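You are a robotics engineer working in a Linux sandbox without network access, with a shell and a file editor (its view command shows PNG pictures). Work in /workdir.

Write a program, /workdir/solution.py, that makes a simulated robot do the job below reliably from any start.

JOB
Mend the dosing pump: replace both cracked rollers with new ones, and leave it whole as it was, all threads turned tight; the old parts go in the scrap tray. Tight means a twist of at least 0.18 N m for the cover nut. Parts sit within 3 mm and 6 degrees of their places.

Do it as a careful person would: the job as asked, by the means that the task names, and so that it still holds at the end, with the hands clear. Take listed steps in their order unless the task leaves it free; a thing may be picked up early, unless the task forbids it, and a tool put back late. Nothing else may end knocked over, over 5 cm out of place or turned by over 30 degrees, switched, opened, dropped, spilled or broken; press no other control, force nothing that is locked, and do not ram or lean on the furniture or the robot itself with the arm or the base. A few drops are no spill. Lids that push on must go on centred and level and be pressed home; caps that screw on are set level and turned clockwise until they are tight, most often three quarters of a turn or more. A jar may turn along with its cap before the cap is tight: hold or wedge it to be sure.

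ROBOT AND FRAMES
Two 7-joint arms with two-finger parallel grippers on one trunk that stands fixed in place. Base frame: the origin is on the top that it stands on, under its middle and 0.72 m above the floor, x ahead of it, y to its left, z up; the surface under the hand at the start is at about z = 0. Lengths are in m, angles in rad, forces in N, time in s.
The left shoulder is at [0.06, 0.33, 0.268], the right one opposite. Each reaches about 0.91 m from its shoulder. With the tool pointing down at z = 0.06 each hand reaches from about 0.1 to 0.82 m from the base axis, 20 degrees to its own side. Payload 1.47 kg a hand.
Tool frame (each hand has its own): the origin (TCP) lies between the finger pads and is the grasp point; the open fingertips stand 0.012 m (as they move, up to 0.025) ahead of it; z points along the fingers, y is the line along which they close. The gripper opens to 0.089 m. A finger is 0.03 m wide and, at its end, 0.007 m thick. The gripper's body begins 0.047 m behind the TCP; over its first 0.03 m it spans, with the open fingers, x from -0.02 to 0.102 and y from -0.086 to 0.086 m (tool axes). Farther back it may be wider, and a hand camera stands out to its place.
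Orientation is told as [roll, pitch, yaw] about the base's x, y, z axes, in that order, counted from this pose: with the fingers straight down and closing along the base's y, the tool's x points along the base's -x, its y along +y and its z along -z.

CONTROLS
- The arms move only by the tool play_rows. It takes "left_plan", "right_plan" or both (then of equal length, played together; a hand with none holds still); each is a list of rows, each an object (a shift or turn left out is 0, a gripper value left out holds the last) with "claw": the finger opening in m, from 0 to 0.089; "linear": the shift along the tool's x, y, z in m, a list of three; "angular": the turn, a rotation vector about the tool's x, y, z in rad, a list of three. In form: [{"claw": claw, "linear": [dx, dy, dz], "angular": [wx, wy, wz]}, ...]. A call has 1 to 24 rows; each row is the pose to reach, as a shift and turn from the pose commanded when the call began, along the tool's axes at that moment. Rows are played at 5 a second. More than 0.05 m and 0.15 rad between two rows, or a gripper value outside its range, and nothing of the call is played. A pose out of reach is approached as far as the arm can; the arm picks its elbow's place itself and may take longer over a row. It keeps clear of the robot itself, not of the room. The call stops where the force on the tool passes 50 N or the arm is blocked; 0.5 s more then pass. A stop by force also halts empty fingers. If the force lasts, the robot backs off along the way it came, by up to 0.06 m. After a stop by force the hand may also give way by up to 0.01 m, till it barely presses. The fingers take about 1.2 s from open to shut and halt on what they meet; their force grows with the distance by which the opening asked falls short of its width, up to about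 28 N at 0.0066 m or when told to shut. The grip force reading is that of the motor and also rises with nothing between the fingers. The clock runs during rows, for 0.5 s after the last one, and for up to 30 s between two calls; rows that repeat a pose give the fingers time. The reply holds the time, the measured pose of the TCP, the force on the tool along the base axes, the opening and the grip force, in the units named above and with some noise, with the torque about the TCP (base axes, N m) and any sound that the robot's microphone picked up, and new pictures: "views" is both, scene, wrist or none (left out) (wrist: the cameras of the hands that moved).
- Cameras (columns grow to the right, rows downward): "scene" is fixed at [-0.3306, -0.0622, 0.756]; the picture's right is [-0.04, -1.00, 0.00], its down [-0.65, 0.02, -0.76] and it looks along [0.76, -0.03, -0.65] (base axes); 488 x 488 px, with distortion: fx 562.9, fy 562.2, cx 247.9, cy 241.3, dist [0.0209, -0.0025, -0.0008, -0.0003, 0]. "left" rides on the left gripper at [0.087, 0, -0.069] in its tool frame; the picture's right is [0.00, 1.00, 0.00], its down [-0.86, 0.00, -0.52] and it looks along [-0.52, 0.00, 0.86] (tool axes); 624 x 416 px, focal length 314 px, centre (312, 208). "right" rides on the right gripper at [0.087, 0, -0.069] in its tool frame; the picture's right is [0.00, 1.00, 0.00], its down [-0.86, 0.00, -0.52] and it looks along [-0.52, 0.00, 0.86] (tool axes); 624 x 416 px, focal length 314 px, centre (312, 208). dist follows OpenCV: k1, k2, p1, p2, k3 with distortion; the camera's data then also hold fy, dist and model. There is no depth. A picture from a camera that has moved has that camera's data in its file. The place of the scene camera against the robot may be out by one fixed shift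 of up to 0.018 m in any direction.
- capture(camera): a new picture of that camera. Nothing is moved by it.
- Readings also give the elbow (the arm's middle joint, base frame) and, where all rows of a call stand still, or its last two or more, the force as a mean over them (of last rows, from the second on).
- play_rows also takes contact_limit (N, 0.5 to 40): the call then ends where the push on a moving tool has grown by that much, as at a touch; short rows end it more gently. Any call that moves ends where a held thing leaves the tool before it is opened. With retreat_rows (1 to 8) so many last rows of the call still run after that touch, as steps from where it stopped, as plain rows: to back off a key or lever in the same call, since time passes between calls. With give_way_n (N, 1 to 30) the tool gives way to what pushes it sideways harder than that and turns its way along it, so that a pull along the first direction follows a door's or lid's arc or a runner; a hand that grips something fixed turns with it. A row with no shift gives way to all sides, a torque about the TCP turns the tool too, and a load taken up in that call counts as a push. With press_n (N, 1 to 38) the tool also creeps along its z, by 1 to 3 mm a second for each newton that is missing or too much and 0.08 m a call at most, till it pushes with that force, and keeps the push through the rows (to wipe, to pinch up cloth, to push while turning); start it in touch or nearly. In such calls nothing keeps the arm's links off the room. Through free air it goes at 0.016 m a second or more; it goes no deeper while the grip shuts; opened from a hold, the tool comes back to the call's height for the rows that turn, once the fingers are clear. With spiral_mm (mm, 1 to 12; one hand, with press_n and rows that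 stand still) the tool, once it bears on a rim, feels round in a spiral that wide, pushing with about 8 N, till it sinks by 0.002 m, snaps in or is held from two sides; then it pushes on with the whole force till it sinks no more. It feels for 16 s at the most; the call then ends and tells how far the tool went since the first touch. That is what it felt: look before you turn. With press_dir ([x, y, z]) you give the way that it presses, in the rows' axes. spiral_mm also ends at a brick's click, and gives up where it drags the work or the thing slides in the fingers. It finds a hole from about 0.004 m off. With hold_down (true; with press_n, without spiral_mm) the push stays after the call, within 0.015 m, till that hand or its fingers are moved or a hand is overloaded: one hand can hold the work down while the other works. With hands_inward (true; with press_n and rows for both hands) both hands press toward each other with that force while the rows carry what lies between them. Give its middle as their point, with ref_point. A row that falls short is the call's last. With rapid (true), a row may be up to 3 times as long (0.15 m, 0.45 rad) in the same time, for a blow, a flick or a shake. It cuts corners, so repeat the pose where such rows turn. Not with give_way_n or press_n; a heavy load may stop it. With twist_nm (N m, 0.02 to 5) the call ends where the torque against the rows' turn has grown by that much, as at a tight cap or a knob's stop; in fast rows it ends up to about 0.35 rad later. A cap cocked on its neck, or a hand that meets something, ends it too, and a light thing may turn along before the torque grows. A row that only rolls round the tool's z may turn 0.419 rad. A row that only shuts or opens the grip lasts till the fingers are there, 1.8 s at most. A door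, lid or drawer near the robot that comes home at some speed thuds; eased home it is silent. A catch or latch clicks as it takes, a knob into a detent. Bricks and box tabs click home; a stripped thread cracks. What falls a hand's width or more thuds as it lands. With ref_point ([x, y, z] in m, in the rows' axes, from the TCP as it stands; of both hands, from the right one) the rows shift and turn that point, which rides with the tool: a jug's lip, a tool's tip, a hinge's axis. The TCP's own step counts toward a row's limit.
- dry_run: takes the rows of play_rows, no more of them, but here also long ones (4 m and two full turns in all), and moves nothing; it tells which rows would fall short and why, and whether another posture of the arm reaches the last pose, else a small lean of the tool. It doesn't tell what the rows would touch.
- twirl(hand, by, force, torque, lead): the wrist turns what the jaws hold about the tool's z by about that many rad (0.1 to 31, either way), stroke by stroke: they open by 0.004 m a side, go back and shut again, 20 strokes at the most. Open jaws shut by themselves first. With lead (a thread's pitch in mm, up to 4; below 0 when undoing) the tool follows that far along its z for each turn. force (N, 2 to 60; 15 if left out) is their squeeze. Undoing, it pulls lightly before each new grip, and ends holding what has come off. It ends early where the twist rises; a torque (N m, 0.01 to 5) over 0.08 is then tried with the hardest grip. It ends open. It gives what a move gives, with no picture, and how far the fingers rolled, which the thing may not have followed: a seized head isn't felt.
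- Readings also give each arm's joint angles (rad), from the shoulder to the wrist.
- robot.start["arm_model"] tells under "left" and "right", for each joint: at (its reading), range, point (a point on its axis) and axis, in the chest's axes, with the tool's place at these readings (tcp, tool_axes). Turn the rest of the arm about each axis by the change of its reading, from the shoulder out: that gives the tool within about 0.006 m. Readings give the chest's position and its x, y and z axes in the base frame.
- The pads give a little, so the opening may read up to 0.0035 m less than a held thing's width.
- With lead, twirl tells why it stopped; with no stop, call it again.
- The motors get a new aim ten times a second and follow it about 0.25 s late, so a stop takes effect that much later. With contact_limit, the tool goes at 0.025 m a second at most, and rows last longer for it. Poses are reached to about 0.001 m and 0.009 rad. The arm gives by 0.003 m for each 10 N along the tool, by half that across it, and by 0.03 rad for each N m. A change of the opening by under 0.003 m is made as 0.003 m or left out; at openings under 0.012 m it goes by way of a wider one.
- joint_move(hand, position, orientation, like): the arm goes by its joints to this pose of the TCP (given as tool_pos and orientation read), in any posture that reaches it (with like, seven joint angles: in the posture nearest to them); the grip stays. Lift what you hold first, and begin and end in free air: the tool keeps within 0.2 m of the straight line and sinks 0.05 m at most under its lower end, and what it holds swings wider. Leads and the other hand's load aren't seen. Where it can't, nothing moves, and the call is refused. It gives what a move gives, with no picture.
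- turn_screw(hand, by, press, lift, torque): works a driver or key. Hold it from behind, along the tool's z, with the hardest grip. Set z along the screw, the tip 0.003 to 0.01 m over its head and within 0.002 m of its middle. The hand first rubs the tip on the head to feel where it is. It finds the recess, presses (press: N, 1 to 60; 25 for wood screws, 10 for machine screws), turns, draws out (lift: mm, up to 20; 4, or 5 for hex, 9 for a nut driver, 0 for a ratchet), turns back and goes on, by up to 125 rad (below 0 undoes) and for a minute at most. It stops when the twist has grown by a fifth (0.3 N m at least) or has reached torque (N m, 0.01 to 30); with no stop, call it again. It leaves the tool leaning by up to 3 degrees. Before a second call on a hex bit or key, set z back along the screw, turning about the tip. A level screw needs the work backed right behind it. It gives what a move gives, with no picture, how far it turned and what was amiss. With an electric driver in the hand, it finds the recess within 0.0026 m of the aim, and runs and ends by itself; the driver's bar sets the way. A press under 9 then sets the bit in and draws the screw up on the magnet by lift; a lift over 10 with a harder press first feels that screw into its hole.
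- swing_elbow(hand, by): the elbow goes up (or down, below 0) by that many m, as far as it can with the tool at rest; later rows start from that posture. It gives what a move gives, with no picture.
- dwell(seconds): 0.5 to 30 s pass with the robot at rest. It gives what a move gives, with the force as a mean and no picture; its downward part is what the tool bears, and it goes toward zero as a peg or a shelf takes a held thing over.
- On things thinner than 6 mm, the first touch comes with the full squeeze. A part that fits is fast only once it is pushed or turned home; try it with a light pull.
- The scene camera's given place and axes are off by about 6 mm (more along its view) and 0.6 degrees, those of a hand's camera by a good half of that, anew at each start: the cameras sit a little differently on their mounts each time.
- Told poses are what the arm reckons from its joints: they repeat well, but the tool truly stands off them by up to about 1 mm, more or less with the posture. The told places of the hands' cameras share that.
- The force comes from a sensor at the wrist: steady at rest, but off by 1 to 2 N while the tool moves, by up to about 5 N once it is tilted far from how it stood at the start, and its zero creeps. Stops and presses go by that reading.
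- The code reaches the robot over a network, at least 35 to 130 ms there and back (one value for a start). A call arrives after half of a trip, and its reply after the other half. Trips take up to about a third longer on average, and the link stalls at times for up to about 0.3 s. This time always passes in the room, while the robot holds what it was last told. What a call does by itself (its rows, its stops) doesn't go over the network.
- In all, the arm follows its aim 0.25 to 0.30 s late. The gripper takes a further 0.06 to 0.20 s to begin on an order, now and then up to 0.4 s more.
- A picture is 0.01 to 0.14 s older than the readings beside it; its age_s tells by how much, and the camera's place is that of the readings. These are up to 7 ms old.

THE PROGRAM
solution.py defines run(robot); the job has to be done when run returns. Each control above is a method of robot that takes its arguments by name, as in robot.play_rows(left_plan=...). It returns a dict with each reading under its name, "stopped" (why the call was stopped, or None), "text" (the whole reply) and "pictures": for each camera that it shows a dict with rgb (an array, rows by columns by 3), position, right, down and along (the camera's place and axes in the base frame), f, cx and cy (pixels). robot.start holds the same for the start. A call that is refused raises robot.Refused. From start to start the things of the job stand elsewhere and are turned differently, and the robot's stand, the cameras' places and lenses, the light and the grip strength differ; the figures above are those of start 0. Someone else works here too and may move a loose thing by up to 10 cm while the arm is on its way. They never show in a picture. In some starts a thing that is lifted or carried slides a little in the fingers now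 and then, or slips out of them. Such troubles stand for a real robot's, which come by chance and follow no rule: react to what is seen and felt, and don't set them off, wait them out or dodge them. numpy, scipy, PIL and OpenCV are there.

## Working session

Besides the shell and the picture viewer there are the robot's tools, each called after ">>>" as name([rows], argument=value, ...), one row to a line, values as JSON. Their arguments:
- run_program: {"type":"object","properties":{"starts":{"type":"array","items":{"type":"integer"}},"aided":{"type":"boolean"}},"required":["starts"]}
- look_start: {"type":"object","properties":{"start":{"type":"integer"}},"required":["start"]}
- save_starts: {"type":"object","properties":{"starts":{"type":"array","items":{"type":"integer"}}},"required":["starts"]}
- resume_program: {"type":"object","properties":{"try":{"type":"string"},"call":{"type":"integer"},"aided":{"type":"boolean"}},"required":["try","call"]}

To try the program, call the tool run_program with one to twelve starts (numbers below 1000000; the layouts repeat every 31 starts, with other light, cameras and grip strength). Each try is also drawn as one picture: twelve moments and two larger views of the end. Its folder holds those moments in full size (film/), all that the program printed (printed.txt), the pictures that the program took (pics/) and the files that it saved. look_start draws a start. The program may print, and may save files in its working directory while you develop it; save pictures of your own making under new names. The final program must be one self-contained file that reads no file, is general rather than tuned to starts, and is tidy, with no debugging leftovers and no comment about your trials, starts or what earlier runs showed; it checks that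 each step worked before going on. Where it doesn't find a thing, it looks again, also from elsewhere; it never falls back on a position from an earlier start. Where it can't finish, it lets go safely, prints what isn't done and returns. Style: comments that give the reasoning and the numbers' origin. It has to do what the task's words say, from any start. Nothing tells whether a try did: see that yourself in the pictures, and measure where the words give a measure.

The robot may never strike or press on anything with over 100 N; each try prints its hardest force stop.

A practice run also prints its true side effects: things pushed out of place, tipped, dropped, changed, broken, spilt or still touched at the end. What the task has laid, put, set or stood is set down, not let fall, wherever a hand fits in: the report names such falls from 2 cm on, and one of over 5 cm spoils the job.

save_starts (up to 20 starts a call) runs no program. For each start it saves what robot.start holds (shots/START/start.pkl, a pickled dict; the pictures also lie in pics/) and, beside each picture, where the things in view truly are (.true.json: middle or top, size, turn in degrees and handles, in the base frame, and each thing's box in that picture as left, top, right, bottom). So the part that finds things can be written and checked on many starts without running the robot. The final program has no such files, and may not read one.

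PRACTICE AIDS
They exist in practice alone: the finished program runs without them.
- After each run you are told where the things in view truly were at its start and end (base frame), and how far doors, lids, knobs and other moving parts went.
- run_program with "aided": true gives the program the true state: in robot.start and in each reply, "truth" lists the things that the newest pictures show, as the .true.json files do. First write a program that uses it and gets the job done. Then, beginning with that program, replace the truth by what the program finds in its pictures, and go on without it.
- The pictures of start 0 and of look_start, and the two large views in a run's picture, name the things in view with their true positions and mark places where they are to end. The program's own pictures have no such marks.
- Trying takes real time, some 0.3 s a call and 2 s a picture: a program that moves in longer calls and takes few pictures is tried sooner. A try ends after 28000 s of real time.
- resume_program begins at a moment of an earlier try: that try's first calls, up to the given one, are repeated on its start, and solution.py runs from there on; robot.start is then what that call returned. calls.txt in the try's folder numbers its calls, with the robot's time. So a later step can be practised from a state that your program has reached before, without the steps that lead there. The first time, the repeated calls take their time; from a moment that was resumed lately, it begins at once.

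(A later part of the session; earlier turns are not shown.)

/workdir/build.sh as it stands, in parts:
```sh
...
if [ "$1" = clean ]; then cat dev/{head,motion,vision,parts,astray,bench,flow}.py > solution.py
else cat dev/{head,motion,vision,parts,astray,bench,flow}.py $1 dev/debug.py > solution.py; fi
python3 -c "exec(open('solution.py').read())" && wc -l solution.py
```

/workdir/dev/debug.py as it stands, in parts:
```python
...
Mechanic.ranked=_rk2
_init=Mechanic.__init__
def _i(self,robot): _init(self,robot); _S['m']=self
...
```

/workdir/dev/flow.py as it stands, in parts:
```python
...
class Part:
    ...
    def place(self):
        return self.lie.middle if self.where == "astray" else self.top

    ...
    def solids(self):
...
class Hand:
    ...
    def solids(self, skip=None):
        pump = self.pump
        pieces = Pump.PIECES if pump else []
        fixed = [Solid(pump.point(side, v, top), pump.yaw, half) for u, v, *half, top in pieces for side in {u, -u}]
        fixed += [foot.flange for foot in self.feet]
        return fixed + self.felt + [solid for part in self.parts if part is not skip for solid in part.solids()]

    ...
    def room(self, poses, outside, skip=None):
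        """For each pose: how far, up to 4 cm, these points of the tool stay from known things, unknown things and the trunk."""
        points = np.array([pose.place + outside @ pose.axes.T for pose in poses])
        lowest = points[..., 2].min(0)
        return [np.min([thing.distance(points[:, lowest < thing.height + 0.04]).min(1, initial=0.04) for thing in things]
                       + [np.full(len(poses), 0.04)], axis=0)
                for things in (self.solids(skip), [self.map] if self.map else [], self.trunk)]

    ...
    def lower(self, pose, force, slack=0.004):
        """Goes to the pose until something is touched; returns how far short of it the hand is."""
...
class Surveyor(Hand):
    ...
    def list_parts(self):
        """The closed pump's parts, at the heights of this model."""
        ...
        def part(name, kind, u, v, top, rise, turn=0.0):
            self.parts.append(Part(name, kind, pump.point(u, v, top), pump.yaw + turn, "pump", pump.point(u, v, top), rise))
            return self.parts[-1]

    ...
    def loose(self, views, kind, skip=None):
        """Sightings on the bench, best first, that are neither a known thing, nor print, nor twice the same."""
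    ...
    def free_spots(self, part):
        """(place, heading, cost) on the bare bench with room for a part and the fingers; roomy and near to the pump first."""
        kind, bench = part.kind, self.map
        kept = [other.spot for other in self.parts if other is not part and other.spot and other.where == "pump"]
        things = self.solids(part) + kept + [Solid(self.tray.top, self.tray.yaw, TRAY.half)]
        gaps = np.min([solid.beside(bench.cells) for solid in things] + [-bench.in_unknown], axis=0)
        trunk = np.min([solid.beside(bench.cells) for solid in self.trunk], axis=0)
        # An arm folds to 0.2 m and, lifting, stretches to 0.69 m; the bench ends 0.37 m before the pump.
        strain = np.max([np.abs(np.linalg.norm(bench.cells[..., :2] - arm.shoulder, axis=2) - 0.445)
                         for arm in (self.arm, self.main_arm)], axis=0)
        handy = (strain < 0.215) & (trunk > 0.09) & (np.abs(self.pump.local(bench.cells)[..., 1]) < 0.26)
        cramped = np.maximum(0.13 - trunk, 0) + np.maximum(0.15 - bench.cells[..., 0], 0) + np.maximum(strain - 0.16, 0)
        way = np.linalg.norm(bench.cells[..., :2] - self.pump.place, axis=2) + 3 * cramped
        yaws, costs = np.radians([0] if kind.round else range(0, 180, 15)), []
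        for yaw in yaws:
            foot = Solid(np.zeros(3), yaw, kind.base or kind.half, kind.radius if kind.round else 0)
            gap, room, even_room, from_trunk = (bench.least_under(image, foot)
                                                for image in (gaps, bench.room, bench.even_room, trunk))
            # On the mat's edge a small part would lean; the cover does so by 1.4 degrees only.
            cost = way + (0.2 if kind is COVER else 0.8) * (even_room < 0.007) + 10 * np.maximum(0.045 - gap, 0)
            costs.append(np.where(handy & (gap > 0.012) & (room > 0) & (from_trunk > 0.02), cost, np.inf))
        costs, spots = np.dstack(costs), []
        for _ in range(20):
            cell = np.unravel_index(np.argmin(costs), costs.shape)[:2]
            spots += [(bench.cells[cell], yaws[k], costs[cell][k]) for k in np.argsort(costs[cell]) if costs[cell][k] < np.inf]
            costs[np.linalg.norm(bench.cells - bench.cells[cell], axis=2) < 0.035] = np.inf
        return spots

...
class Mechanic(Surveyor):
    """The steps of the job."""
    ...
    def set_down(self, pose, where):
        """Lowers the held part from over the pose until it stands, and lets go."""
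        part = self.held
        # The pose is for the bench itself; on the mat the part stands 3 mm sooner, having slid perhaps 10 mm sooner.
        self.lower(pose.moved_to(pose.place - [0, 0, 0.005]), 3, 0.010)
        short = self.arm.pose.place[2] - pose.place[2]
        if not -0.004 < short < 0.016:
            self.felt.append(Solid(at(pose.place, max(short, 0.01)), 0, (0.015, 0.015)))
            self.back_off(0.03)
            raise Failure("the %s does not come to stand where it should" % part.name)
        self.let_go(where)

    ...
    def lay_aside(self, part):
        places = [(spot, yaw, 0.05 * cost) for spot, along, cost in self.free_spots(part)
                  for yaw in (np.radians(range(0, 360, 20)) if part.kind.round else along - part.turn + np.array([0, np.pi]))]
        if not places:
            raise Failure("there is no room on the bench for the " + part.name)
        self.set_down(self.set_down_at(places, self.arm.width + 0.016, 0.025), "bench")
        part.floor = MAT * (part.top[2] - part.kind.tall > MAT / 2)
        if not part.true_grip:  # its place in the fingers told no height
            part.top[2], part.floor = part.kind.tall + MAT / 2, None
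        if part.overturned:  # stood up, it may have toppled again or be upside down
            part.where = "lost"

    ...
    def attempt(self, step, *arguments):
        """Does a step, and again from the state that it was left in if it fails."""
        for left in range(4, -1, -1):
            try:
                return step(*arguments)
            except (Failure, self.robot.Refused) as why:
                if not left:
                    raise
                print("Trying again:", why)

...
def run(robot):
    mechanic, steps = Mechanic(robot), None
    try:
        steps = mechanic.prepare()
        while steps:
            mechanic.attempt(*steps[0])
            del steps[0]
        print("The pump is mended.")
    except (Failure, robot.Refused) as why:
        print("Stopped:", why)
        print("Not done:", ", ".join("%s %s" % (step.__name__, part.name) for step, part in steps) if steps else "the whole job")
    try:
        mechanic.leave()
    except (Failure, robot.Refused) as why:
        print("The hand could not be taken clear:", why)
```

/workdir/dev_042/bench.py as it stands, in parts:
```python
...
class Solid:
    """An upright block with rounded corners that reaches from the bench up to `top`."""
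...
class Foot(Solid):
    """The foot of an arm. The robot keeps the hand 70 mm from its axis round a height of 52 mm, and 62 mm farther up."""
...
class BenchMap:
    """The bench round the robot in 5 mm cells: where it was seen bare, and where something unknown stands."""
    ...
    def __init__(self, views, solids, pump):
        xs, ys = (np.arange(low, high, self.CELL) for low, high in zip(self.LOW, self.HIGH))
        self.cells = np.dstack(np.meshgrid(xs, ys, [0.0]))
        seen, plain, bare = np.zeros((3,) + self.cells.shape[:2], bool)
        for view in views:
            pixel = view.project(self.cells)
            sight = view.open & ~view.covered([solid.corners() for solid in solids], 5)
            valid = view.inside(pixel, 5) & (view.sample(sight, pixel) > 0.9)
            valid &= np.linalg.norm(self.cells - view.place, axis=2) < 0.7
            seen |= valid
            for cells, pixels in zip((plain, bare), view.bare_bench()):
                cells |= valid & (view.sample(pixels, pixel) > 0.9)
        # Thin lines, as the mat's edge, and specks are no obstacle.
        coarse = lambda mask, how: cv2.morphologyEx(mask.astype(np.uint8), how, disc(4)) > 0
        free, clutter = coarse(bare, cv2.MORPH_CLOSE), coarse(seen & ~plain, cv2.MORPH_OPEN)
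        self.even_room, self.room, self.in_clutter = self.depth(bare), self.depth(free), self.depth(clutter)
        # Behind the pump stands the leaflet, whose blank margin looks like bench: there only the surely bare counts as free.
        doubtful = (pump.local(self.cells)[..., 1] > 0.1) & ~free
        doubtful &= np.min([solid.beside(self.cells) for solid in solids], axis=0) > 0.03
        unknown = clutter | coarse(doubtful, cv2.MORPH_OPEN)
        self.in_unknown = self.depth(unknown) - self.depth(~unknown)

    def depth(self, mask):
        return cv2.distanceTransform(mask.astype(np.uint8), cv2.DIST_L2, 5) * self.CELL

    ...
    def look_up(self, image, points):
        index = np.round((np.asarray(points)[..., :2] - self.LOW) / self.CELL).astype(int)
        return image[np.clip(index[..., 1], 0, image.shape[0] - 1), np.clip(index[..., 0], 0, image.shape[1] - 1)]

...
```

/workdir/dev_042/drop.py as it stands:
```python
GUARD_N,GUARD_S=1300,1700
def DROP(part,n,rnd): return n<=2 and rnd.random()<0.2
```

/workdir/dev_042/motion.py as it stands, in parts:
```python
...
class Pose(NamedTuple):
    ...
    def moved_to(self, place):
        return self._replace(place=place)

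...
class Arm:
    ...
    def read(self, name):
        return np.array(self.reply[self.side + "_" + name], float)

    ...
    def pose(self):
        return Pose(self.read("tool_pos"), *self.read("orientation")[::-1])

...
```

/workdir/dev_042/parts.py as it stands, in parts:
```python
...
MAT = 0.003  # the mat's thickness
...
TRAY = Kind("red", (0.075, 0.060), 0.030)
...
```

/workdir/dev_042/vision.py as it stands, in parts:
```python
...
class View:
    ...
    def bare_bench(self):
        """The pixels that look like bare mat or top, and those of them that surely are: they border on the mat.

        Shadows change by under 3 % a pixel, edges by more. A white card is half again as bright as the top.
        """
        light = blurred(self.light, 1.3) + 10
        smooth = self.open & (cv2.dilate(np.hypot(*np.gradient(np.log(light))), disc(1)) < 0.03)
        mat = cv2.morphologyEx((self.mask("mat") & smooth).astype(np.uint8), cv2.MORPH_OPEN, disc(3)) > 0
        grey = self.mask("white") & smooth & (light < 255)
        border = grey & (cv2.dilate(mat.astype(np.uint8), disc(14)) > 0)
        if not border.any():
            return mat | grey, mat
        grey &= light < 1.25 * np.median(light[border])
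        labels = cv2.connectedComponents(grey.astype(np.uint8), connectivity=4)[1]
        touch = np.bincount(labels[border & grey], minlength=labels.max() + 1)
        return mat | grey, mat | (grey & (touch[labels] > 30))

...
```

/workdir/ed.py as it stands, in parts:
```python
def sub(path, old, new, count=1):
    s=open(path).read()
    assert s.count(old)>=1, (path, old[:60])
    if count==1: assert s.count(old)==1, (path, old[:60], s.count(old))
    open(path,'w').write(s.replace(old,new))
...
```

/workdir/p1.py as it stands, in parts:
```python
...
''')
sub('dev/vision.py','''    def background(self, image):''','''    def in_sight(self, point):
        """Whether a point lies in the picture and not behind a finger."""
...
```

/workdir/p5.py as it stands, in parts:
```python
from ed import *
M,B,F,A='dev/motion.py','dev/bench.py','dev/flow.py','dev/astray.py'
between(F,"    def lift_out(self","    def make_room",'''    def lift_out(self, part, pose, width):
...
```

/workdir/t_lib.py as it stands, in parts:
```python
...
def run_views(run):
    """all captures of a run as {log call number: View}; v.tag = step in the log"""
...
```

```bash
cd /workdir; cat > e_3.py <<'EOF'
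from ed import *
sub('dev/vision.py','''        """The pixels that look like bare mat or top, and those of them that surely are: they border on the mat.
''','''        """The pixels of the bare mat, those that look like the bare top, and those that surely are: they border on the mat.
''')
sub('dev/vision.py','''            return mat | grey, mat
''','''            return mat, grey, border
''')
sub('dev/vision.py','''        return mat | grey, mat | (grey & (touch[labels] > 30))''','''        return mat, grey, grey & (touch[labels] > 30)''')
sub('dev/bench.py','''        seen, plain, bare = np.zeros((3,) + self.cells.shape[:2], bool)''','''        seen, mat, grey, top = np.zeros((4,) + self.cells.shape[:2], bool)''')
sub('dev/bench.py','zip((plain, bare), view.bare_bench())','zip((mat, grey, top), view.bare_bench())')
sub('dev/bench.py','''        free, clutter = coarse(bare, cv2.MORPH_CLOSE), coarse(seen & ~plain, cv2.MORPH_OPEN)
        self.even_room, self.room, self.in_clutter = self.depth(bare), self.depth(free), self.depth(clutter)
''','''        free, clutter = coarse(mat | top, cv2.MORPH_CLOSE), coarse(seen & ~mat & ~grey, cv2.MORPH_OPEN)
        self.floor, self.room, self.in_clutter = MAT * mat, self.depth(free), self.depth(clutter)
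        self.even_room = np.maximum(self.depth(mat & ~top), self.depth(top & ~mat))
''')
sub('dev/flow.py','(even_room < 0.007)','(even_room < 0.012)')
sub('dev/flow.py','''        # The pose is for the bench itself; on the mat the part stands 3 mm sooner, having slid perhaps 10 mm sooner.
        self.lower(pose.moved_to(pose.place - [0, 0, 0.005]), 3, 0.010)
        short = self.arm.pose.place[2] - pose.place[2]
        if not -0.004 < short < 0.016:''','''        # The pose is for the bench itself. On the mat the part stands 3 mm sooner, and it may have slid by 12 mm either way.
        self.lower(pose.moved_to(pose.place - [0, 0, 0.016]), 3, 0.021)
        short = self.arm.pose.place[2] - pose.place[2]
        if not -0.015 < short < 0.018:''')
sub('dev/flow.py','''        part.floor = MAT * (part.top[2] - part.kind.tall > MAT / 2)
        if not part.true_grip:  # its place in the fingers told no height
            part.top[2], part.floor = part.kind.tall + MAT / 2, None
''','''        felt = part.top[2] - part.kind.tall  # the floor's height, if the part has sat in the fingers as was thought
        sure = part.true_grip and -0.002 < felt < MAT + 0.002
        part.floor = MAT * (felt > MAT / 2) if sure else self.map.look_up(self.map.floor, part.top)
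        part.top[2] = part.kind.tall + part.floor
''')
EOF
python3 e_3.py; grep -n "bare_bench\|even_room" *.py dev/*.py | grep -v solution
cat > t44.py <<'EOF'
from t_lib import *
exec(open('dev/flow.py').read())
ims=[]
for run in sys.argv[1:]:
    pump,V=run_views(run)
    L=open('runs/%s/log.txt'%run).read().split('\n'); end=[int(l[1:].split()[0]) for l in L if 'survey ->' in l][0]
    mp=[int(l[1:].split()[0]) for l in L if l.endswith('] measure_pump')][-1]; mq=[int(l[1:].split()[0]) for l in L if 'measure_pump ->' in l][0]
    views=[v for n,v in V.items() if n<=end and v.own and not mp<n<=mq]
    m=Mechanic.__new__(Mechanic); m.pump=pump; m.feet=[Foot((.06,.33)),Foot((.06,-.33))]; m.trunk=m.feet+[Solid((0,0,.6),0,(.05,.05),.05)]; m.parts=[]; m.felt=[]; m.list_parts(); m.map=None
    tr=m.loose(views,TRAY)[:1]
    M=BenchMap(views,m.solids()+m.trunk+[Solid(s.top,s.yaw,TRAY.half) for s in tr],pump)
    im=np.zeros(M.room.shape+(3,),np.uint8); im[M.room>0]=(70,70,70); im[M.floor>0]=(140,60,0); im[(M.even_room>=.012)]+=np.uint8(100); im[M.in_unknown>0]=(0,0,160)
    ims.append(cv2.resize(im[20:260,:170],None,fx=2,fy=2,interpolation=cv2.INTER_NEAREST)[::-1])
ims+=[ims[0]*0]*(-len(ims)%4)
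cv2.imwrite('v/a.png',np.vstack([np.hstack(ims[k:k+4]) for k in range(0,len(ims),4)]))
EOF
python3 t44.py 043_start218 043_start238 043_start258 043_start276 037_start271 037_start264 037_start266 037_start253
```

```text
e_3.py:10:sub('dev/bench.py','zip((plain, bare), view.bare_bench())','zip((mat, grey, top), view.bare_bench())')
e_3.py:12:        self.even_room, self.room, self.in_clutter = self.depth(bare), self.depth(free), self.depth(clutter)
e_3.py:15:        self.even_room = np.maximum(self.depth(mat & ~top), self.depth(top & ~mat))
e_3.py:17:sub('dev/flow.py','(even_room < 0.007)','(even_room < 0.012)')
t2.py:10:im=np.zeros(m.room.shape+(3,),np.uint8); im[m.room>0]=(80,120,80); im[m.even_room>0]=(120,180,120); im[m.unknown]=(0,0,200); im[m.room>0.088]=(255,255,255)
t_pump.py:30:    im=np.zeros(M.unknown.shape+(3,),np.uint8); im[...,1]=np.clip(M.even_room*2500,0,255); im[...,0]=(M.room>0)*100; im[M.unknown]=(0,0,255); im[M.room>0.09,0]=255
dev/bench.py:179:            for cells, pixels in zip((mat, grey, top), view.bare_bench()):
dev/bench.py:185:        self.even_room = np.maximum(self.depth(mat & ~top), self.depth(top & ~mat))
dev/flow.py:552:            gap, room, even_room, from_trunk = (bench.least_under(image, foot)
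dev/flow.py:553:                                                for image in (gaps, bench.room, bench.even_room, trunk))
dev/flow.py:555:            cost = way + (0.2 if kind is COVER else 0.8) * (even_room < 0.012) + 10 * np.maximum(0.045 - gap, 0)
dev/vision.py:148:    def bare_bench(self):
```

View /workdir/v/a.png

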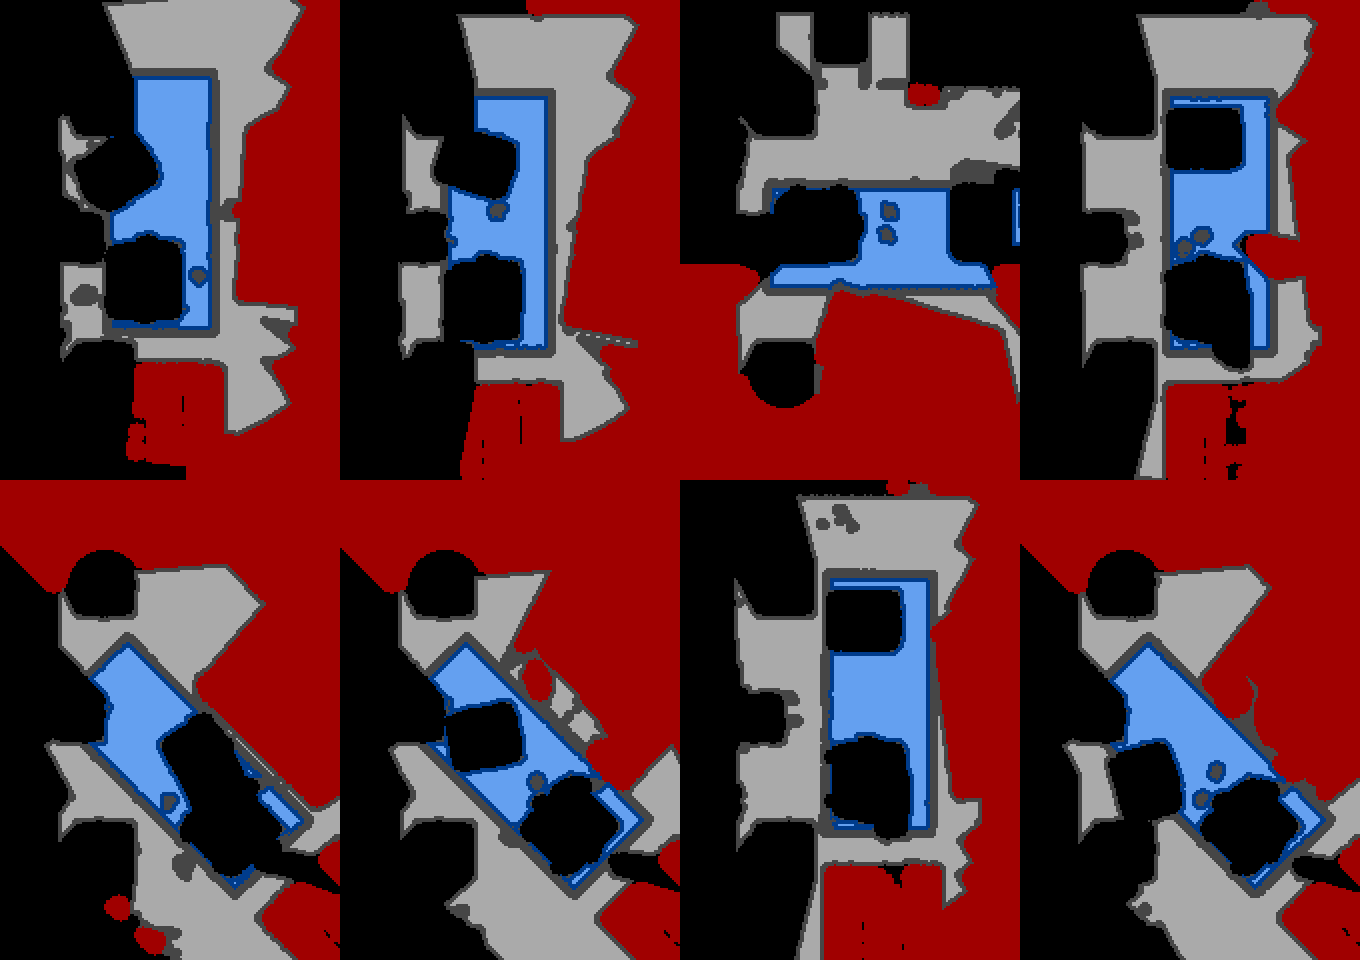

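```bash
cd /workdir; cat > e_3.py <<'EOF'
from ed import *
sub('dev/bench.py','''        self.floor, self.room, self.in_clutter = MAT * mat, self.depth(free), self.depth(clutter)
''','''        self.floor, self.room, self.in_clutter = MAT * coarse(mat, cv2.MORPH_CLOSE), self.depth(free), self.depth(clutter)
''')
sub('dev/flow.py','''            except (Failure, self.robot.Refused) as why:
                if not left:''','''            except (Failure, self.robot.Refused, ValueError, cv2.error) as why:  # the last two: a fit with nothing to fit to
                if not left:''')
sub('dev/flow.py','''    except (Failure, robot.Refused) as why:
        print("Stopped:", why)''','''    except Exception as why:  # whatever it was, the hand must not be left holding a part
        print("Stopped:", why)''')
sub('dev/debug.py','''_init=Mechanic.__init__''','''def _att(self,step,*a):
    def s(*a):
        try: return step(*a)
        except (Failure,self.robot.Refused): raise
        except Exception: print('CRASH',_tb.format_exc()); raise
    return _att0(self,s,*a)
_att0=Mechanic.attempt; Mechanic.attempt=_att
_init=Mechanic.__init__''')
EOF
python3 e_3.py; ./build.sh dev/drop.py
```

```text
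2186 solution.py
```

>>> run_program(starts=[218,258,262,251,253,256,301,302,303,304,305,306], aided=true)

```text
start 218: the program ran to its end; ended at 726 s after 583 calls; force stops 0; side effects: none; picture: runs/044_start218/film.png
truly, at the start (base frame, m): pump tube middle [0.16, -0.1, 0.063], turned -90.0 degrees; roller middle [0.003, -0.145, 0.012], turned -178.0 degrees; roller middle [0.285, -0.092, 0.015], turned 172.0 degrees; rotor bar middle [0.172, -0.1, 0.082], turned -90.0 degrees; pump cover middle [0.162, -0.1, 0.088], turned -90.0 degrees; cover nut middle [0.162, -0.038, 0.118], turned -90.0 degrees; cover nut middle [0.162, -0.162, 0.118], turned -90.0 degrees; scrap top [0.087, 0.162, 0.007], turned -54.0 degrees; leaflet middle [0.502, 0.056, 0.133], turned -94.0 degrees; scrap screen middle [0.248, -0.392, 0.017], turned 1.0 degrees; scrap screen middle [0.25, -0.553, 0.017], turned -1.0 degrees
truly, at the end (base frame, m): pump tube middle [0.16, -0.1, 0.063], turned -90.0 degrees; roller middle [0.003, -0.145, 0.012], turned -178.0 degrees; roller middle [0.285, -0.092, 0.015], turned 172.0 degrees; rotor bar middle [0.3, 0.24, 0.008], turned -90.0 degrees; pump cover middle [0.271, 0.095, 0.04], turned -105.0 degrees; rotor cap middle [0.145, 0.067, 0.01], turned -16.0 degrees; cover nut middle [0.291, -0.194, 0.012], turned 30.0 degrees; cover nut middle [0.35, -0.197, 0.009], turned -70.0 degrees; cracked roller middle [0.09, 0.125, 0.019], turned -60.0 degrees; cracked roller middle [0.286, -0.035, 0.015], turned -115.0 degrees; scrap top [0.087, 0.162, 0.007], turned -54.0 degrees; leaflet middle [0.502, 0.056, 0.133], turned -94.0 degrees; scrap tray middle [0.087, 0.162, 0.018], turned -54.0 degrees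; scrap screen middle [0.25, -0.553, 0.017], turned -1.0 degrees; leaflet middle [0.459, -0.82, 0.133], turned -90.0 degrees
Trying again: the nut slipped out of the fingers
Trying again: the fingers closed to 0.0 mm, which is not the nut
Trying again: the cover slipped out of the fingers
Trying again: the rotor cap slipped out of the fingers
Trying again: the left arm cannot get to [0.054 0.136 0.027]
Trying again: the left arm cannot get to [0.054 0.136 0.027]
Trying again: the left arm cannot get to [0.054 0.136 0.027]
Trying again: the left arm cannot get to [0.054 0.136 0.027]
Stopped: the left arm cannot get to [0.054 0.136 0.027]
Not done: discard cracked roller, fit new roller, fit new roller, fit rotor bar, fit rotor cap, fit cover, fit nut, fit nut
calls 583 dry 315 robot 726 s wall 742 s elbow (0.2601, 'left', 158)

start 258: the program ran to its end; ended at 980 s after 555 calls; force stops 0; side effects: none; picture: runs/044_start258/film.png
truly, at the start (base frame, m): pump tube middle [0.15, 0.04, 0.063], turned 180.0 degrees; roller middle [0.32, 0.072, 0.015], turned -143.0 degrees; roller middle [0.313, 0.015, 0.015], turned -7.0 degrees; rotor bar middle [0.15, 0.028, 0.082], turned 180.0 degrees; pump cover middle [0.15, 0.038, 0.088], turned 180.0 degrees; rotor cap middle [0.15, 0.028, 0.094], turned 180.0 degrees; cover nut middle [0.212, 0.038, 0.118], turned 180.0 degrees; cover nut middle [0.088, 0.038, 0.118], turned 180.0 degrees; cracked roller middle [0.17, 0.028, 0.065], turned 180.0 degrees; cracked roller middle [0.129, 0.028, 0.065], turned 180.0 degrees; scrap top [0.54, 0.045, 0.007], turned 180.0 degrees; leaflet middle [0.367, -0.268, 0.134], turned 163.0 degrees; scrap tray middle [0.54, 0.045, 0.018], turned 180.0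 degrees
truly, at the end (base frame, m): pump tube middle [0.15, 0.04, 0.063], turned 180.0 degrees; roller middle [0.17, 0.028, 0.065], turned -103.0 degrees; roller middle [0.13, 0.028, 0.065], turned 43.0 degrees; rotor bar middle [0.15, 0.028, 0.082], turned 180.0 degrees; pump cover middle [0.15, 0.038, 0.088], turned 180.0 degrees; rotor cap middle [0.15, 0.028, 0.094], turned -110.0 degrees; cover nut middle [0.212, 0.038, 0.118], turned 27.0 degrees; cover nut middle [0.088, 0.038, 0.118], turned -25.0 degrees; cracked roller middle [0.541, 0.045, 0.019], turned 30.0 degrees; cracked roller middle [0.57, 0.044, 0.019], turned 180.0 degrees; scrap top [0.54, 0.045, 0.007], turned 180.0 degrees; leaflet middle [0.367, -0.268, 0.134], turned 163.0 degrees
Trying again: the nut slipped out of the fingers
Trying again: the rotor cap slipped out of the fingers
Trying again: the rotor bar slipped out of the fingers
Trying again: the nut slipped out of the fingers
The pump is mended.
calls 555 dry 81 robot 980 s wall 842 s elbow (0.198, 'left', 435)

start 262: the program ran to its end; ended at 947 s after 581 calls; force stops 0; side effects: none; picture: runs/044_start262/film.png
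truly, at the start (base frame, m): pump tube middle [0.21, -0.2, 0.063], turned -90.0 degrees; roller middle [0.169, -0.309, 0.015], turned -89.0 degrees; roller middle [0.153, -0.013, 0.015], turned -16.0 degrees; rotor bar middle [0.222, -0.2, 0.082], turned -90.0 degrees; pump cover middle [0.212, -0.2, 0.088], turned -90.0 degrees; rotor cap middle [0.222, -0.2, 0.094], turned -90.0 degrees; cover nut middle [0.212, -0.138, 0.118], turned -90.0 degrees; cover nut middle [0.212, -0.262, 0.118], turned -90.0 degrees; cracked roller middle [0.222, -0.179, 0.065], turned -90.0 degrees; cracked roller middle [0.222, -0.221, 0.065], turned -90.0 degrees; scrap top [0.176, 0.137, 0.007], turned -14.0 degrees; leaflet middle [0.527, -0.065, 0.133], turned -81.0 degrees; scrap screen middle [0.298, -0.492, 0.017], turned 1.0 degrees; scrap tray middle [0.176, 0.137, 0.018], turned -14.0 degrees
truly, at the end (base frame, m): pump tube middle [0.21, -0.2, 0.063], turned -90.0 degrees; roller middle [0.222, -0.221, 0.065], turned 31.0 degrees; roller middle [0.222, -0.18, 0.065], turned -59.0 degrees; rotor bar middle [0.222, -0.2, 0.082], turned -90.0 degrees; pump cover middle [0.212, -0.2, 0.088], turned -90.0 degrees; rotor cap middle [0.222, -0.2, 0.094], turned -110.0 degrees; cover nut middle [0.212, -0.138, 0.118], turned 49.0 degrees; cover nut middle [0.212, -0.262, 0.118], turned 4.0 degrees; cracked roller middle [0.171, 0.113, 0.019], turned -59.0 degrees; cracked roller middle [0.175, 0.154, 0.016], turned -180.0 degrees; scrap top [0.176, 0.137, 0.007], turned -14.0 degrees; scrap screen middle [0.298, -0.492, 0.017], turned 1.0 degrees; scrap screen middle [0.3, -0.653, 0.017], turned -1.0 degrees; leaflet middle [0.527, -0.065, 0.133], turned -81.0 degrees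; rinse arm middle [0.207, -0.615, 0.014], turned -90.0 degrees
Trying again: the cracked roller slipped out of the fingers
Trying again: the new roller slipped out of the fingers
Trying again: the nut slipped out of the fingers
The pump is mended.
calls 581 dry 145 robot 947 s wall 911 s elbow (0.3651, 'left', 324)

start 251: the program ran to its end; ended at 719 s after 411 calls; force stops 0; side effects: none; picture: runs/044_start251/film.png
truly, at the start (base frame, m): pump tube middle [0.361, -0.205, 0.063], turned -45.0 degrees; roller middle [0.29, -0.052, 0.015], turned -97.0 degrees; roller middle [0.25, -0.173, 0.015], turned -2.0 degrees; rotor bar middle [0.369, -0.197, 0.082], turned -45.0 degrees; pump cover middle [0.362, -0.204, 0.088], turned -45.0 degrees; rotor cap middle [0.369, -0.197, 0.094], turned -45.0 degrees; cover nut middle [0.318, -0.16, 0.118], turned -45.0 degrees; cover nut middle [0.406, -0.247, 0.118], turned -45.0 degrees; cracked roller middle [0.355, -0.182, 0.065], turned -45.0 degrees; cracked roller middle [0.384, -0.211, 0.065], turned -45.0 degrees; scrap top [0.192, -0.004, 0.007], turned -35.0 degrees; leaflet middle [0.461, 0.093, 0.133], turned -43.0 degrees; scrap screen middle [0.629, -0.349, 0.017], turned 46.0 degrees; scrap tray middle [0.192, -0.004, 0.018], turned -35.0 degrees; wash arm middle [0.603, -0.542, 0.016], turned -45.0 degrees; rinse arm middle [0.652, -0.501, 0.014], turned -45.0 degrees
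truly, at the end (base frame, m): pump tube middle [0.361, -0.205, 0.063], turned -45.0 degrees; roller middle [0.355, -0.182, 0.065], turned -92.0 degrees; roller middle [0.383, -0.211, 0.065], turned 1.0 degrees; rotor bar middle [0.37, -0.197, 0.082], turned -45.0 degrees; pump cover middle [0.361, -0.204, 0.088], turned -45.0 degrees; rotor cap middle [0.369, -0.197, 0.094], turned -37.0 degrees; cover nut middle [0.318, -0.16, 0.118], turned 52.0 degrees; cover nut middle [0.406, -0.247, 0.118], turned 44.0 degrees; cracked roller middle [0.193, -0.003, 0.019], turned -60.0 degrees; cracked roller middle [0.217, -0.02, 0.019], turned -31.0 degrees; scrap top [0.192, -0.004, 0.007], turned -36.0 degrees; scrap screen middle [0.629, -0.349, 0.017], turned 46.0 degrees; leaflet middle [0.466, 0.104, 0.133], turned -46.0 degrees; scrap tray middle [0.192, -0.004, 0.018], turned -36.0 degrees
The pump is mended.
calls 411 dry 50 robot 719 s wall 592 s elbow (0.2679, 'left', 130)

start 253: the program ran to its end; ended at 847 s after 461 calls; force stops 0; side effects: none; picture: runs/044_start253/film.png
truly, at the start (base frame, m): pump tube middle [0.361, -0.276, 0.063], turned -45.0 degrees; roller middle [0.287, -0.137, 0.015], turned -172.0 degrees; roller middle [0.251, -0.206, 0.015], turned 178.0 degrees; rotor bar middle [0.369, -0.267, 0.082], turned -45.0 degrees; pump cover middle [0.362, -0.274, 0.088], turned -45.0 degrees; rotor cap middle [0.369, -0.267, 0.094], turned -45.0 degrees; cover nut middle [0.318, -0.231, 0.118], turned -45.0 degrees; cover nut middle [0.406, -0.318, 0.118], turned -45.0 degrees; cracked roller middle [0.355, -0.253, 0.065], turned -45.0 degrees; cracked roller middle [0.384, -0.282, 0.065], turned -45.0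 degrees; leaflet middle [0.464, 0.0, 0.133], turned -47.0 degrees; wash arm middle [0.603, -0.613, 0.016], turned -45.0 degrees; scrap screen middle [0.629, -0.42, 0.017], turned 46.0 degrees; rinse arm middle [0.652, -0.571, 0.014], turned -45.0 degrees
truly, at the end (base frame, m): pump tube middle [0.361, -0.276, 0.063], turned -45.0 degrees; roller middle [0.384, -0.282, 0.065], turned -178.0 degrees; roller middle [0.355, -0.253, 0.065], turned 172.0 degrees; rotor bar middle [0.369, -0.267, 0.082], turned -46.0 degrees; pump cover middle [0.363, -0.274, 0.088], turned -45.0 degrees; rotor cap middle [0.369, -0.267, 0.094], turned -66.0 degrees; cover nut middle [0.318, -0.231, 0.118], turned 39.0 degrees; cover nut middle [0.406, -0.318, 0.118], turned -151.0 degrees; cracked roller middle [0.138, -0.131, 0.019], turned 30.0 degrees; scrap top [0.116, -0.163, 0.007], turned 16.0 degrees; scrap screen middle [0.629, -0.42, 0.017], turned 46.0 degrees; leaflet middle [0.464, 0.0, 0.133], turned -47.0 degrees; scrap tray middle [0.116, -0.163, 0.018], turned 16.0 degrees
Trying again: the new roller slipped out of the fingers
The pump is mended.
calls 461 dry 56 robot 847 s wall 697 s elbow (0.3779, 'right', 215)

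start 256: the program ran to its end; ended at 996 s after 412 calls; force stops 0; side effects: none; picture: runs/044_start256/film.png
truly, at the start (base frame, m): pump tube middle [0.26, -0.15, 0.063], turned -90.0 degrees; roller middle [0.153, -0.254, 0.012], turned 38.0 degrees; roller middle [0.237, 0.023, 0.015], turned -152.0 degrees; rotor bar middle [0.272, -0.15, 0.082], turned -90.0 degrees; pump cover middle [0.262, -0.15, 0.088], turned -90.0 degrees; rotor cap middle [0.272, -0.15, 0.094], turned -90.0 degrees; cover nut middle [0.262, -0.088, 0.118], turned -90.0 degrees; cover nut middle [0.262, -0.212, 0.118], turned -90.0 degrees; cracked roller middle [0.272, -0.129, 0.065], turned -90.0 degrees; cracked roller middle [0.272, -0.171, 0.065], turned -90.0 degrees; scrap top [0.255, 0.24, 0.007], turned -90.0 degrees; leaflet middle [0.607, -0.031, 0.133], turned -88.0 degrees; scrap screen middle [0.348, -0.442, 0.017], turned 1.0 degrees; scrap tray middle [0.255, 0.24, 0.018], turned -90.0 degrees
truly, at the end (base frame, m): pump tube middle [0.26, -0.15, 0.063], turned -90.0 degrees; roller middle [0.246, -0.17, 0.064], turned 161.0 degrees; roller middle [0.237, 0.023, 0.015], turned -152.0 degrees; rotor bar middle [0.295, 0.045, 0.008], turned -75.0 degrees; pump cover middle [0.325, 0.44, 0.037], turned 0.0 degrees; rotor cap middle [0.11, -0.143, 0.007], turned 75.0 degrees; cover nut middle [0.196, 0.076, 0.012], turned -149.0 degrees; cover nut middle [0.395, -0.191, 0.012], turned 136.0 degrees; cracked roller middle [0.278, 0.241, 0.016], turned -30.0 degrees; cracked roller middle [0.278, 0.21, 0.019], turned -90.0 degrees; scrap top [0.255, 0.24, 0.007], turned -90.0 degrees; spring middle [0.3, 0.655, 0.028], turned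 -90.0 degrees; scrap screen middle [0.35, -0.603, 0.017], turned -1.0 degrees; rinse arm middle [0.257, -0.565, 0.014], turned -90.0 degrees; wash arm middle [0.193, -0.56, 0.016], turned -90.0 degrees; scrap screen middle [0.348, -0.442, 0.017], turned 1.0 degrees
Trying again: the rotor cap slipped out of the fingers
Trying again: the cracked roller slipped out of the fingers
Trying again: the new roller slipped out of the fingers
Trying again: the fingers cannot get at the new roller
Trying again: the fingers cannot get at the new roller
Trying again: the fingers cannot get at the new roller
Stopped: the fingers cannot get at the new roller
Not done: fit new roller, fit new roller, fit rotor bar, fit rotor cap, fit cover, fit nut, fit nut
calls 412 dry 113 robot 996 s wall 1374 s elbow (0.3541, 'left', 232)

start 301: the program ran to its end; ended at 811 s after 458 calls; force stops 0; side effects: none; picture: runs/044_start301/film.png
truly, at the start (base frame, m): pump tube middle [0.26, -0.25, 0.063], turned -90.0 degrees; roller middle [0.346, -0.094, 0.015], turned 133.0 degrees; rotor bar middle [0.272, -0.25, 0.082], turned -90.0 degrees; pump cover middle [0.262, -0.25, 0.088], turned -90.0 degrees; rotor cap middle [0.272, -0.25, 0.094], turned -90.0 degrees; cover nut middle [0.262, -0.188, 0.118], turned -90.0 degrees; cover nut middle [0.262, -0.312, 0.118], turned -90.0 degrees; cracked roller middle [0.272, -0.229, 0.065], turned -90.0 degrees; cracked roller middle [0.272, -0.271, 0.065], turned -90.0 degrees; scrap top [0.144, 0.07, 0.006], turned -91.0 degrees; leaflet middle [0.558, -0.125, 0.133], turned -100.0 degrees; scrap screen middle [0.348, -0.542, 0.017], turned 1.0 degrees; scrap screen middle [0.35, -0.703, 0.017], turned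 -1.0 degrees; rinse arm middle [0.257, -0.665, 0.014], turned -90.0 degrees; wash arm middle [0.193, -0.66, 0.016], turned -90.0 degrees
truly, at the end (base frame, m): pump tube middle [0.26, -0.25, 0.063], turned -90.0 degrees; roller middle [0.272, -0.229, 0.065], turned -168.0 degrees; roller middle [0.272, -0.271, 0.065], turned 104.0 degrees; rotor bar middle [0.272, -0.25, 0.082], turned -90.0 degrees; pump cover middle [0.262, -0.25, 0.088], turned -90.0 degrees; rotor cap middle [0.272, -0.25, 0.094], turned -161.0 degrees; cover nut middle [0.262, -0.188, 0.118], turned -170.0 degrees; cover nut middle [0.262, -0.312, 0.118], turned 92.0 degrees; cracked roller middle [0.14, 0.069, 0.018], turned -89.0 degrees; cracked roller middle [0.141, 0.098, 0.018], turned -89.0 degrees; scrap screen middle [0.348, -0.542, 0.017], turned 1.0 degrees; leaflet middle [0.558, -0.125, 0.133], turned -100.0 degrees; scrap screen middle [0.35, -0.703, 0.017], turned -1.0 degrees; rinse arm middle [0.257, -0.665, 0.014], turned -90.0 degrees; wash arm middle [0.193, -0.66, 0.016], turned -90.0 degrees
Trying again: the rotor cap slipped out of the fingers
The pump is mended.
calls 458 dry 70 robot 811 s wall 751 s elbow (0.3728, 'left', 290)

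start 302: the program ran to its end; ended at 1212 s after 666 calls; force stops 0; side effects: none; picture: runs/044_start302/film.png
truly, at the start (base frame, m): pump tube middle [0.361, -0.276, 0.063], turned -45.0 degrees; roller middle [0.26, -0.365, 0.012], turned 103.0 degrees; roller middle [0.22, -0.208, 0.015], turned -17.0 degrees; rotor bar middle [0.369, -0.267, 0.082], turned -45.0 degrees; pump cover middle [0.362, -0.274, 0.088], turned -45.0 degrees; rotor cap middle [0.369, -0.267, 0.094], turned -45.0 degrees; cover nut middle [0.318, -0.231, 0.118], turned -45.0 degrees; cover nut middle [0.406, -0.318, 0.118], turned -45.0 degrees; cracked roller middle [0.355, -0.253, 0.065], turned -45.0 degrees; cracked roller middle [0.384, -0.282, 0.065], turned -45.0 degrees; scrap top [0.297, -0.102, 0.007], turned 29.0 degrees; leaflet middle [0.509, 0.0, 0.133], turned -45.0 degrees; scrap tray middle [0.297, -0.102, 0.018], turned 29.0 degrees; scrap screen middle [0.629, -0.42, 0.017], turned 46.0 degrees
truly, at the end (base frame, m): pump tube middle [0.361, -0.276, 0.063], turned -45.0 degrees; roller middle [0.384, -0.282, 0.065], turned 128.0 degrees; roller middle [0.355, -0.253, 0.065], turned -131.0 degrees; rotor bar middle [0.369, -0.268, 0.082], turned -45.0 degrees; pump cover middle [0.363, -0.275, 0.088], turned -45.0 degrees; rotor cap middle [0.369, -0.267, 0.094], turned -44.0 degrees; cover nut middle [0.318, -0.231, 0.118], turned -158.0 degrees; cover nut middle [0.406, -0.318, 0.118], turned -166.0 degrees; cracked roller middle [0.284, -0.083, 0.016], turned -180.0 degrees; cracked roller middle [0.305, -0.122, 0.019], turned -31.0 degrees; scrap top [0.297, -0.102, 0.007], turned 29.0 degrees; scrap screen middle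 [0.629, -0.42, 0.017], turned 46.0 degrees; scrap tray middle [0.297, -0.102, 0.018], turned 29.0 degrees; leaflet middle [0.509, 0.0, 0.133], turned -45.0 degrees
Trying again: the rotor bar slipped out of the fingers
Trying again: the cracked roller slipped out of the fingers
Trying again: the cover does not go home
Trying again: the nut slipped out of the fingers
Trying again: the nut slipped out of the fingers
The pump is mended.
calls 666 dry 115 robot 1212 s wall 1005 s elbow (0.3928, 'right', 560)

start 303: the program ran to its end; ended at 952 s after 535 calls; force stops 0; side effects: none; picture: runs/044_start303/film.png
truly, at the start (base frame, m): pump tube middle [0.26, -0.15, 0.063], turned -90.0 degrees; roller middle [0.146, 0.014, 0.012], turned -93.0 degrees; roller middle [0.092, -0.183, 0.012], turned 39.0 degrees; rotor bar middle [0.272, -0.15, 0.082], turned -90.0 degrees; pump cover middle [0.262, -0.15, 0.088], turned -90.0 degrees; rotor cap middle [0.272, -0.15, 0.094], turned -90.0 degrees; cover nut middle [0.262, -0.088, 0.118], turned -90.0 degrees; cover nut middle [0.262, -0.212, 0.118], turned -90.0 degrees; cracked roller middle [0.272, -0.171, 0.065], turned -90.0 degrees; scrap top [0.255, 0.24, 0.007], turned -90.0 degrees; leaflet middle [0.59, 0.048, 0.133], turned -91.0 degrees; scrap screen middle [0.348, -0.442, 0.017], turned 1.0 degrees; rinse arm middle [0.257, -0.565, 0.014], turned -90.0 degrees
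truly, at the end (base frame, m): pump tube middle [0.26, -0.15, 0.063], turned -90.0 degrees; roller middle [0.272, -0.129, 0.065], turned -164.0 degrees; roller middle [0.272, -0.17, 0.065], turned 9.0 degrees; rotor bar middle [0.272, -0.15, 0.082], turned -90.0 degrees; pump cover middle [0.261, -0.15, 0.088], turned -90.0 degrees; rotor cap middle [0.272, -0.15, 0.094], turned -90.0 degrees; cover nut middle [0.262, -0.088, 0.118], turned -92.0 degrees; cover nut middle [0.262, -0.212, 0.118], turned -78.0 degrees; cracked roller middle [0.277, 0.24, 0.019], turned -30.0 degrees; cracked roller middle [0.278, 0.21, 0.019], turned -105.0 degrees; scrap top [0.255, 0.24, 0.007], turned -90.0 degrees; scrap screen middle [0.348, -0.442, 0.017], turned 1.0 degrees; scrap screen middle [0.35, -0.603, 0.017], turned -1.0 degrees; rinse arm middle [0.257, -0.565, 0.014], turned -90.0 degrees; wash arm middle [0.193, -0.56, 0.016], turned -90.0 degrees
Trying again: the nut slipped out of the fingers
Trying again: the nut slipped out of the fingers
The pump is mended.
calls 535 dry 83 robot 952 s wall 818 s elbow (0.371, 'left', 140)

start 304: the program ran to its end; ended at 1505 s after 873 calls; force stops 0; side effects: none; picture: runs/044_start304/film.png
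truly, at the start (base frame, m): pump tube middle [0.26, -0.15, 0.063], turned -90.0 degrees; roller middle [0.192, 0.077, 0.015], turned 105.0 degrees; roller middle [0.111, 0.112, 0.012], turned 18.0 degrees; rotor bar middle [0.272, -0.15, 0.082], turned -90.0 degrees; pump cover middle [0.262, -0.15, 0.088], turned -90.0 degrees; rotor cap middle [0.272, -0.15, 0.094], turned -90.0 degrees; cover nut middle [0.262, -0.088, 0.118], turned -90.0 degrees; cover nut middle [0.262, -0.212, 0.118], turned -90.0 degrees; cracked roller middle [0.272, -0.129, 0.065], turned -90.0 degrees; cracked roller middle [0.272, -0.171, 0.065], turned -90.0 degrees; scrap top [0.255, 0.24, 0.007], turned -90.0 degrees; scrap screen middle [0.348, -0.442, 0.017], turned 1.0 degrees; leaflet middle [0.579, 0.007, 0.133], turned -79.0 degrees
truly, at the end (base frame, m): pump tube middle [0.26, -0.15, 0.063], turned -90.0 degrees; roller middle [0.272, -0.13, 0.065], turned 104.0 degrees; roller middle [0.272, -0.17, 0.065], turned 45.0 degrees; rotor bar middle [0.272, -0.15, 0.082], turned -90.0 degrees; pump cover middle [0.261, -0.151, 0.088], turned -90.0 degrees; rotor cap middle [0.272, -0.15, 0.094], turned -81.0 degrees; cover nut middle [0.262, -0.088, 0.118], turned 120.0 degrees; cover nut middle [0.262, -0.212, 0.118], turned 76.0 degrees; cracked roller middle [0.277, 0.241, 0.019], turned -30.0 degrees; cracked roller middle [0.277, 0.211, 0.019], turned -90.0 degrees; scrap top [0.255, 0.24, 0.007], turned -90.0 degrees; scrap screen middle [0.348, -0.442, 0.017], turned 1.0 degrees; scrap screen middle [0.35, -0.603, 0.017], turned -1.0 degrees; rinse arm middle [0.257, -0.565, 0.014], turned -90.0 degrees; leaflet middle [0.579, 0.007, 0.133], turned -79.0 degrees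; wash arm middle [0.193, -0.56, 0.016], turned -90.0 degrees
Trying again: the nut slipped out of the fingers
Trying again: the cover slipped out of the fingers
Trying again: the new roller slipped out of the fingers
Trying again: the rotor bar slipped out of the fingers
The pump is mended.
calls 873 dry 256 robot 1505 s wall 1199 s elbow (0.2519, 'left', 360)

start 305: the program ran to its end; ended at 846 s after 488 calls; force stops 0; side effects: none; picture: runs/044_start305/film.png
truly, at the start (base frame, m): pump tube middle [0.26, -0.15, 0.063], turned -90.0 degrees; roller middle [0.156, 0.103, 0.013], turned 169.0 degrees; roller middle [0.226, -0.003, 0.015], turned -15.0 degrees; rotor bar middle [0.272, -0.15, 0.082], turned -90.0 degrees; pump cover middle [0.262, -0.15, 0.088], turned -90.0 degrees; rotor cap middle [0.272, -0.15, 0.094], turned -90.0 degrees; cover nut middle [0.262, -0.088, 0.118], turned -90.0 degrees; cover nut middle [0.262, -0.212, 0.118], turned -90.0 degrees; cracked roller middle [0.272, -0.171, 0.065], turned -90.0 degrees; scrap top [0.255, 0.24, 0.007], turned -90.0 degrees; leaflet middle [0.592, -0.051, 0.133], turned -101.0 degrees; scrap screen middle [0.348, -0.442, 0.017], turned 1.0 degrees; scrap tray middle [0.255, 0.24, 0.018], turned -90.0 degrees
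truly, at the end (base frame, m): pump tube middle [0.26, -0.15, 0.063], turned -90.0 degrees; roller middle [0.272, -0.17, 0.065], turned 137.0 degrees; roller middle [0.272, -0.13, 0.065], turned -66.0 degrees; rotor bar middle [0.272, -0.15, 0.082], turned -90.0 degrees; pump cover middle [0.263, -0.15, 0.088], turned -90.0 degrees; rotor cap middle [0.272, -0.15, 0.094], turned -110.0 degrees; cover nut middle [0.262, -0.088, 0.118], turned -18.0 degrees; cover nut middle [0.262, -0.212, 0.118], turned 46.0 degrees; cracked roller middle [0.275, 0.24, 0.019], turned -34.0 degrees; cracked roller middle [0.275, 0.21, 0.019], turned -90.0 degrees; scrap top [0.255, 0.24, 0.007], turned -90.0 degrees; scrap screen middle [0.348, -0.442, 0.017], turned 1.0 degrees; scrap screen middle [0.35, -0.603, 0.017], turned -1.0 degrees; leaflet middle [0.592, -0.051, 0.133], turned -101.0 degrees; rinse arm middle [0.257, -0.565, 0.014], turned -90.0 degrees; wash arm middle [0.193, -0.56, 0.016], turned -90.0 degrees
Trying again: the nut slipped out of the fingers
Trying again: the cracked roller slipped out of the fingers
The pump is mended.
calls 488 dry 66 robot 846 s wall 726 s elbow (0.4559, 'left', 119)

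start 306: the program ran to its end; ended at 758 s after 402 calls; force stops 0; side effects: none; picture: runs/044_start306/film.png
truly, at the start (base frame, m): pump tube middle [0.26, -0.15, 0.063], turned -90.0 degrees; roller middle [0.182, 0.07, 0.015], turned 119.0 degrees; roller middle [0.115, 0.125, 0.012], turned 123.0 degrees; rotor bar middle [0.272, -0.15, 0.082], turned -90.0 degrees; pump cover middle [0.262, -0.15, 0.088], turned -90.0 degrees; rotor cap middle [0.272, -0.15, 0.094], turned -90.0 degrees; cover nut middle [0.262, -0.088, 0.118], turned -90.0 degrees; cover nut middle [0.262, -0.212, 0.118], turned -90.0 degrees; cracked roller middle [0.272, -0.129, 0.065], turned -90.0 degrees; cracked roller middle [0.272, -0.171, 0.065], turned -90.0 degrees; scrap top [0.255, 0.24, 0.007], turned -90.0 degrees; leaflet middle [0.55, 0.055, 0.133], turned -90.0 degrees; scrap tray middle [0.255, 0.24, 0.018], turned -90.0 degrees; scrap screen middle [0.348, -0.442, 0.017], turned 1.0 degrees
truly, at the end (base frame, m): pump tube middle [0.26, -0.15, 0.063], turned -90.0 degrees; roller middle [0.272, -0.129, 0.065], turned 29.0 degrees; roller middle [0.272, -0.17, 0.065], turned 107.0 degrees; rotor bar middle [0.272, -0.15, 0.082], turned -90.0 degrees; pump cover middle [0.262, -0.15, 0.088], turned -90.0 degrees; rotor cap middle [0.272, -0.15, 0.094], turned 40.0 degrees; cover nut middle [0.262, -0.088, 0.118], turned -110.0 degrees; cover nut middle [0.262, -0.212, 0.118], turned 92.0 degrees; cracked roller middle [0.274, 0.239, 0.019], turned -30.0 degrees; cracked roller middle [0.274, 0.208, 0.019], turned -67.0 degrees; scrap top [0.255, 0.24, 0.007], turned -90.0 degrees; scrap screen middle [0.348, -0.442, 0.017],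 turned 1.0 degrees; scrap screen middle [0.35, -0.603, 0.017], turned -1.0 degrees; rinse arm middle [0.257, -0.565, 0.014], turned -90.0 degrees; wash arm middle [0.193, -0.56, 0.016], turned -90.0 degrees; leaflet middle [0.55, 0.055, 0.133], turned -90.0 degrees
Trying again: the cover slipped out of the fingers
The pump is mended.
calls 402 dry 51 robot 758 s wall 595 s elbow (0.4179, 'left', 281)
```

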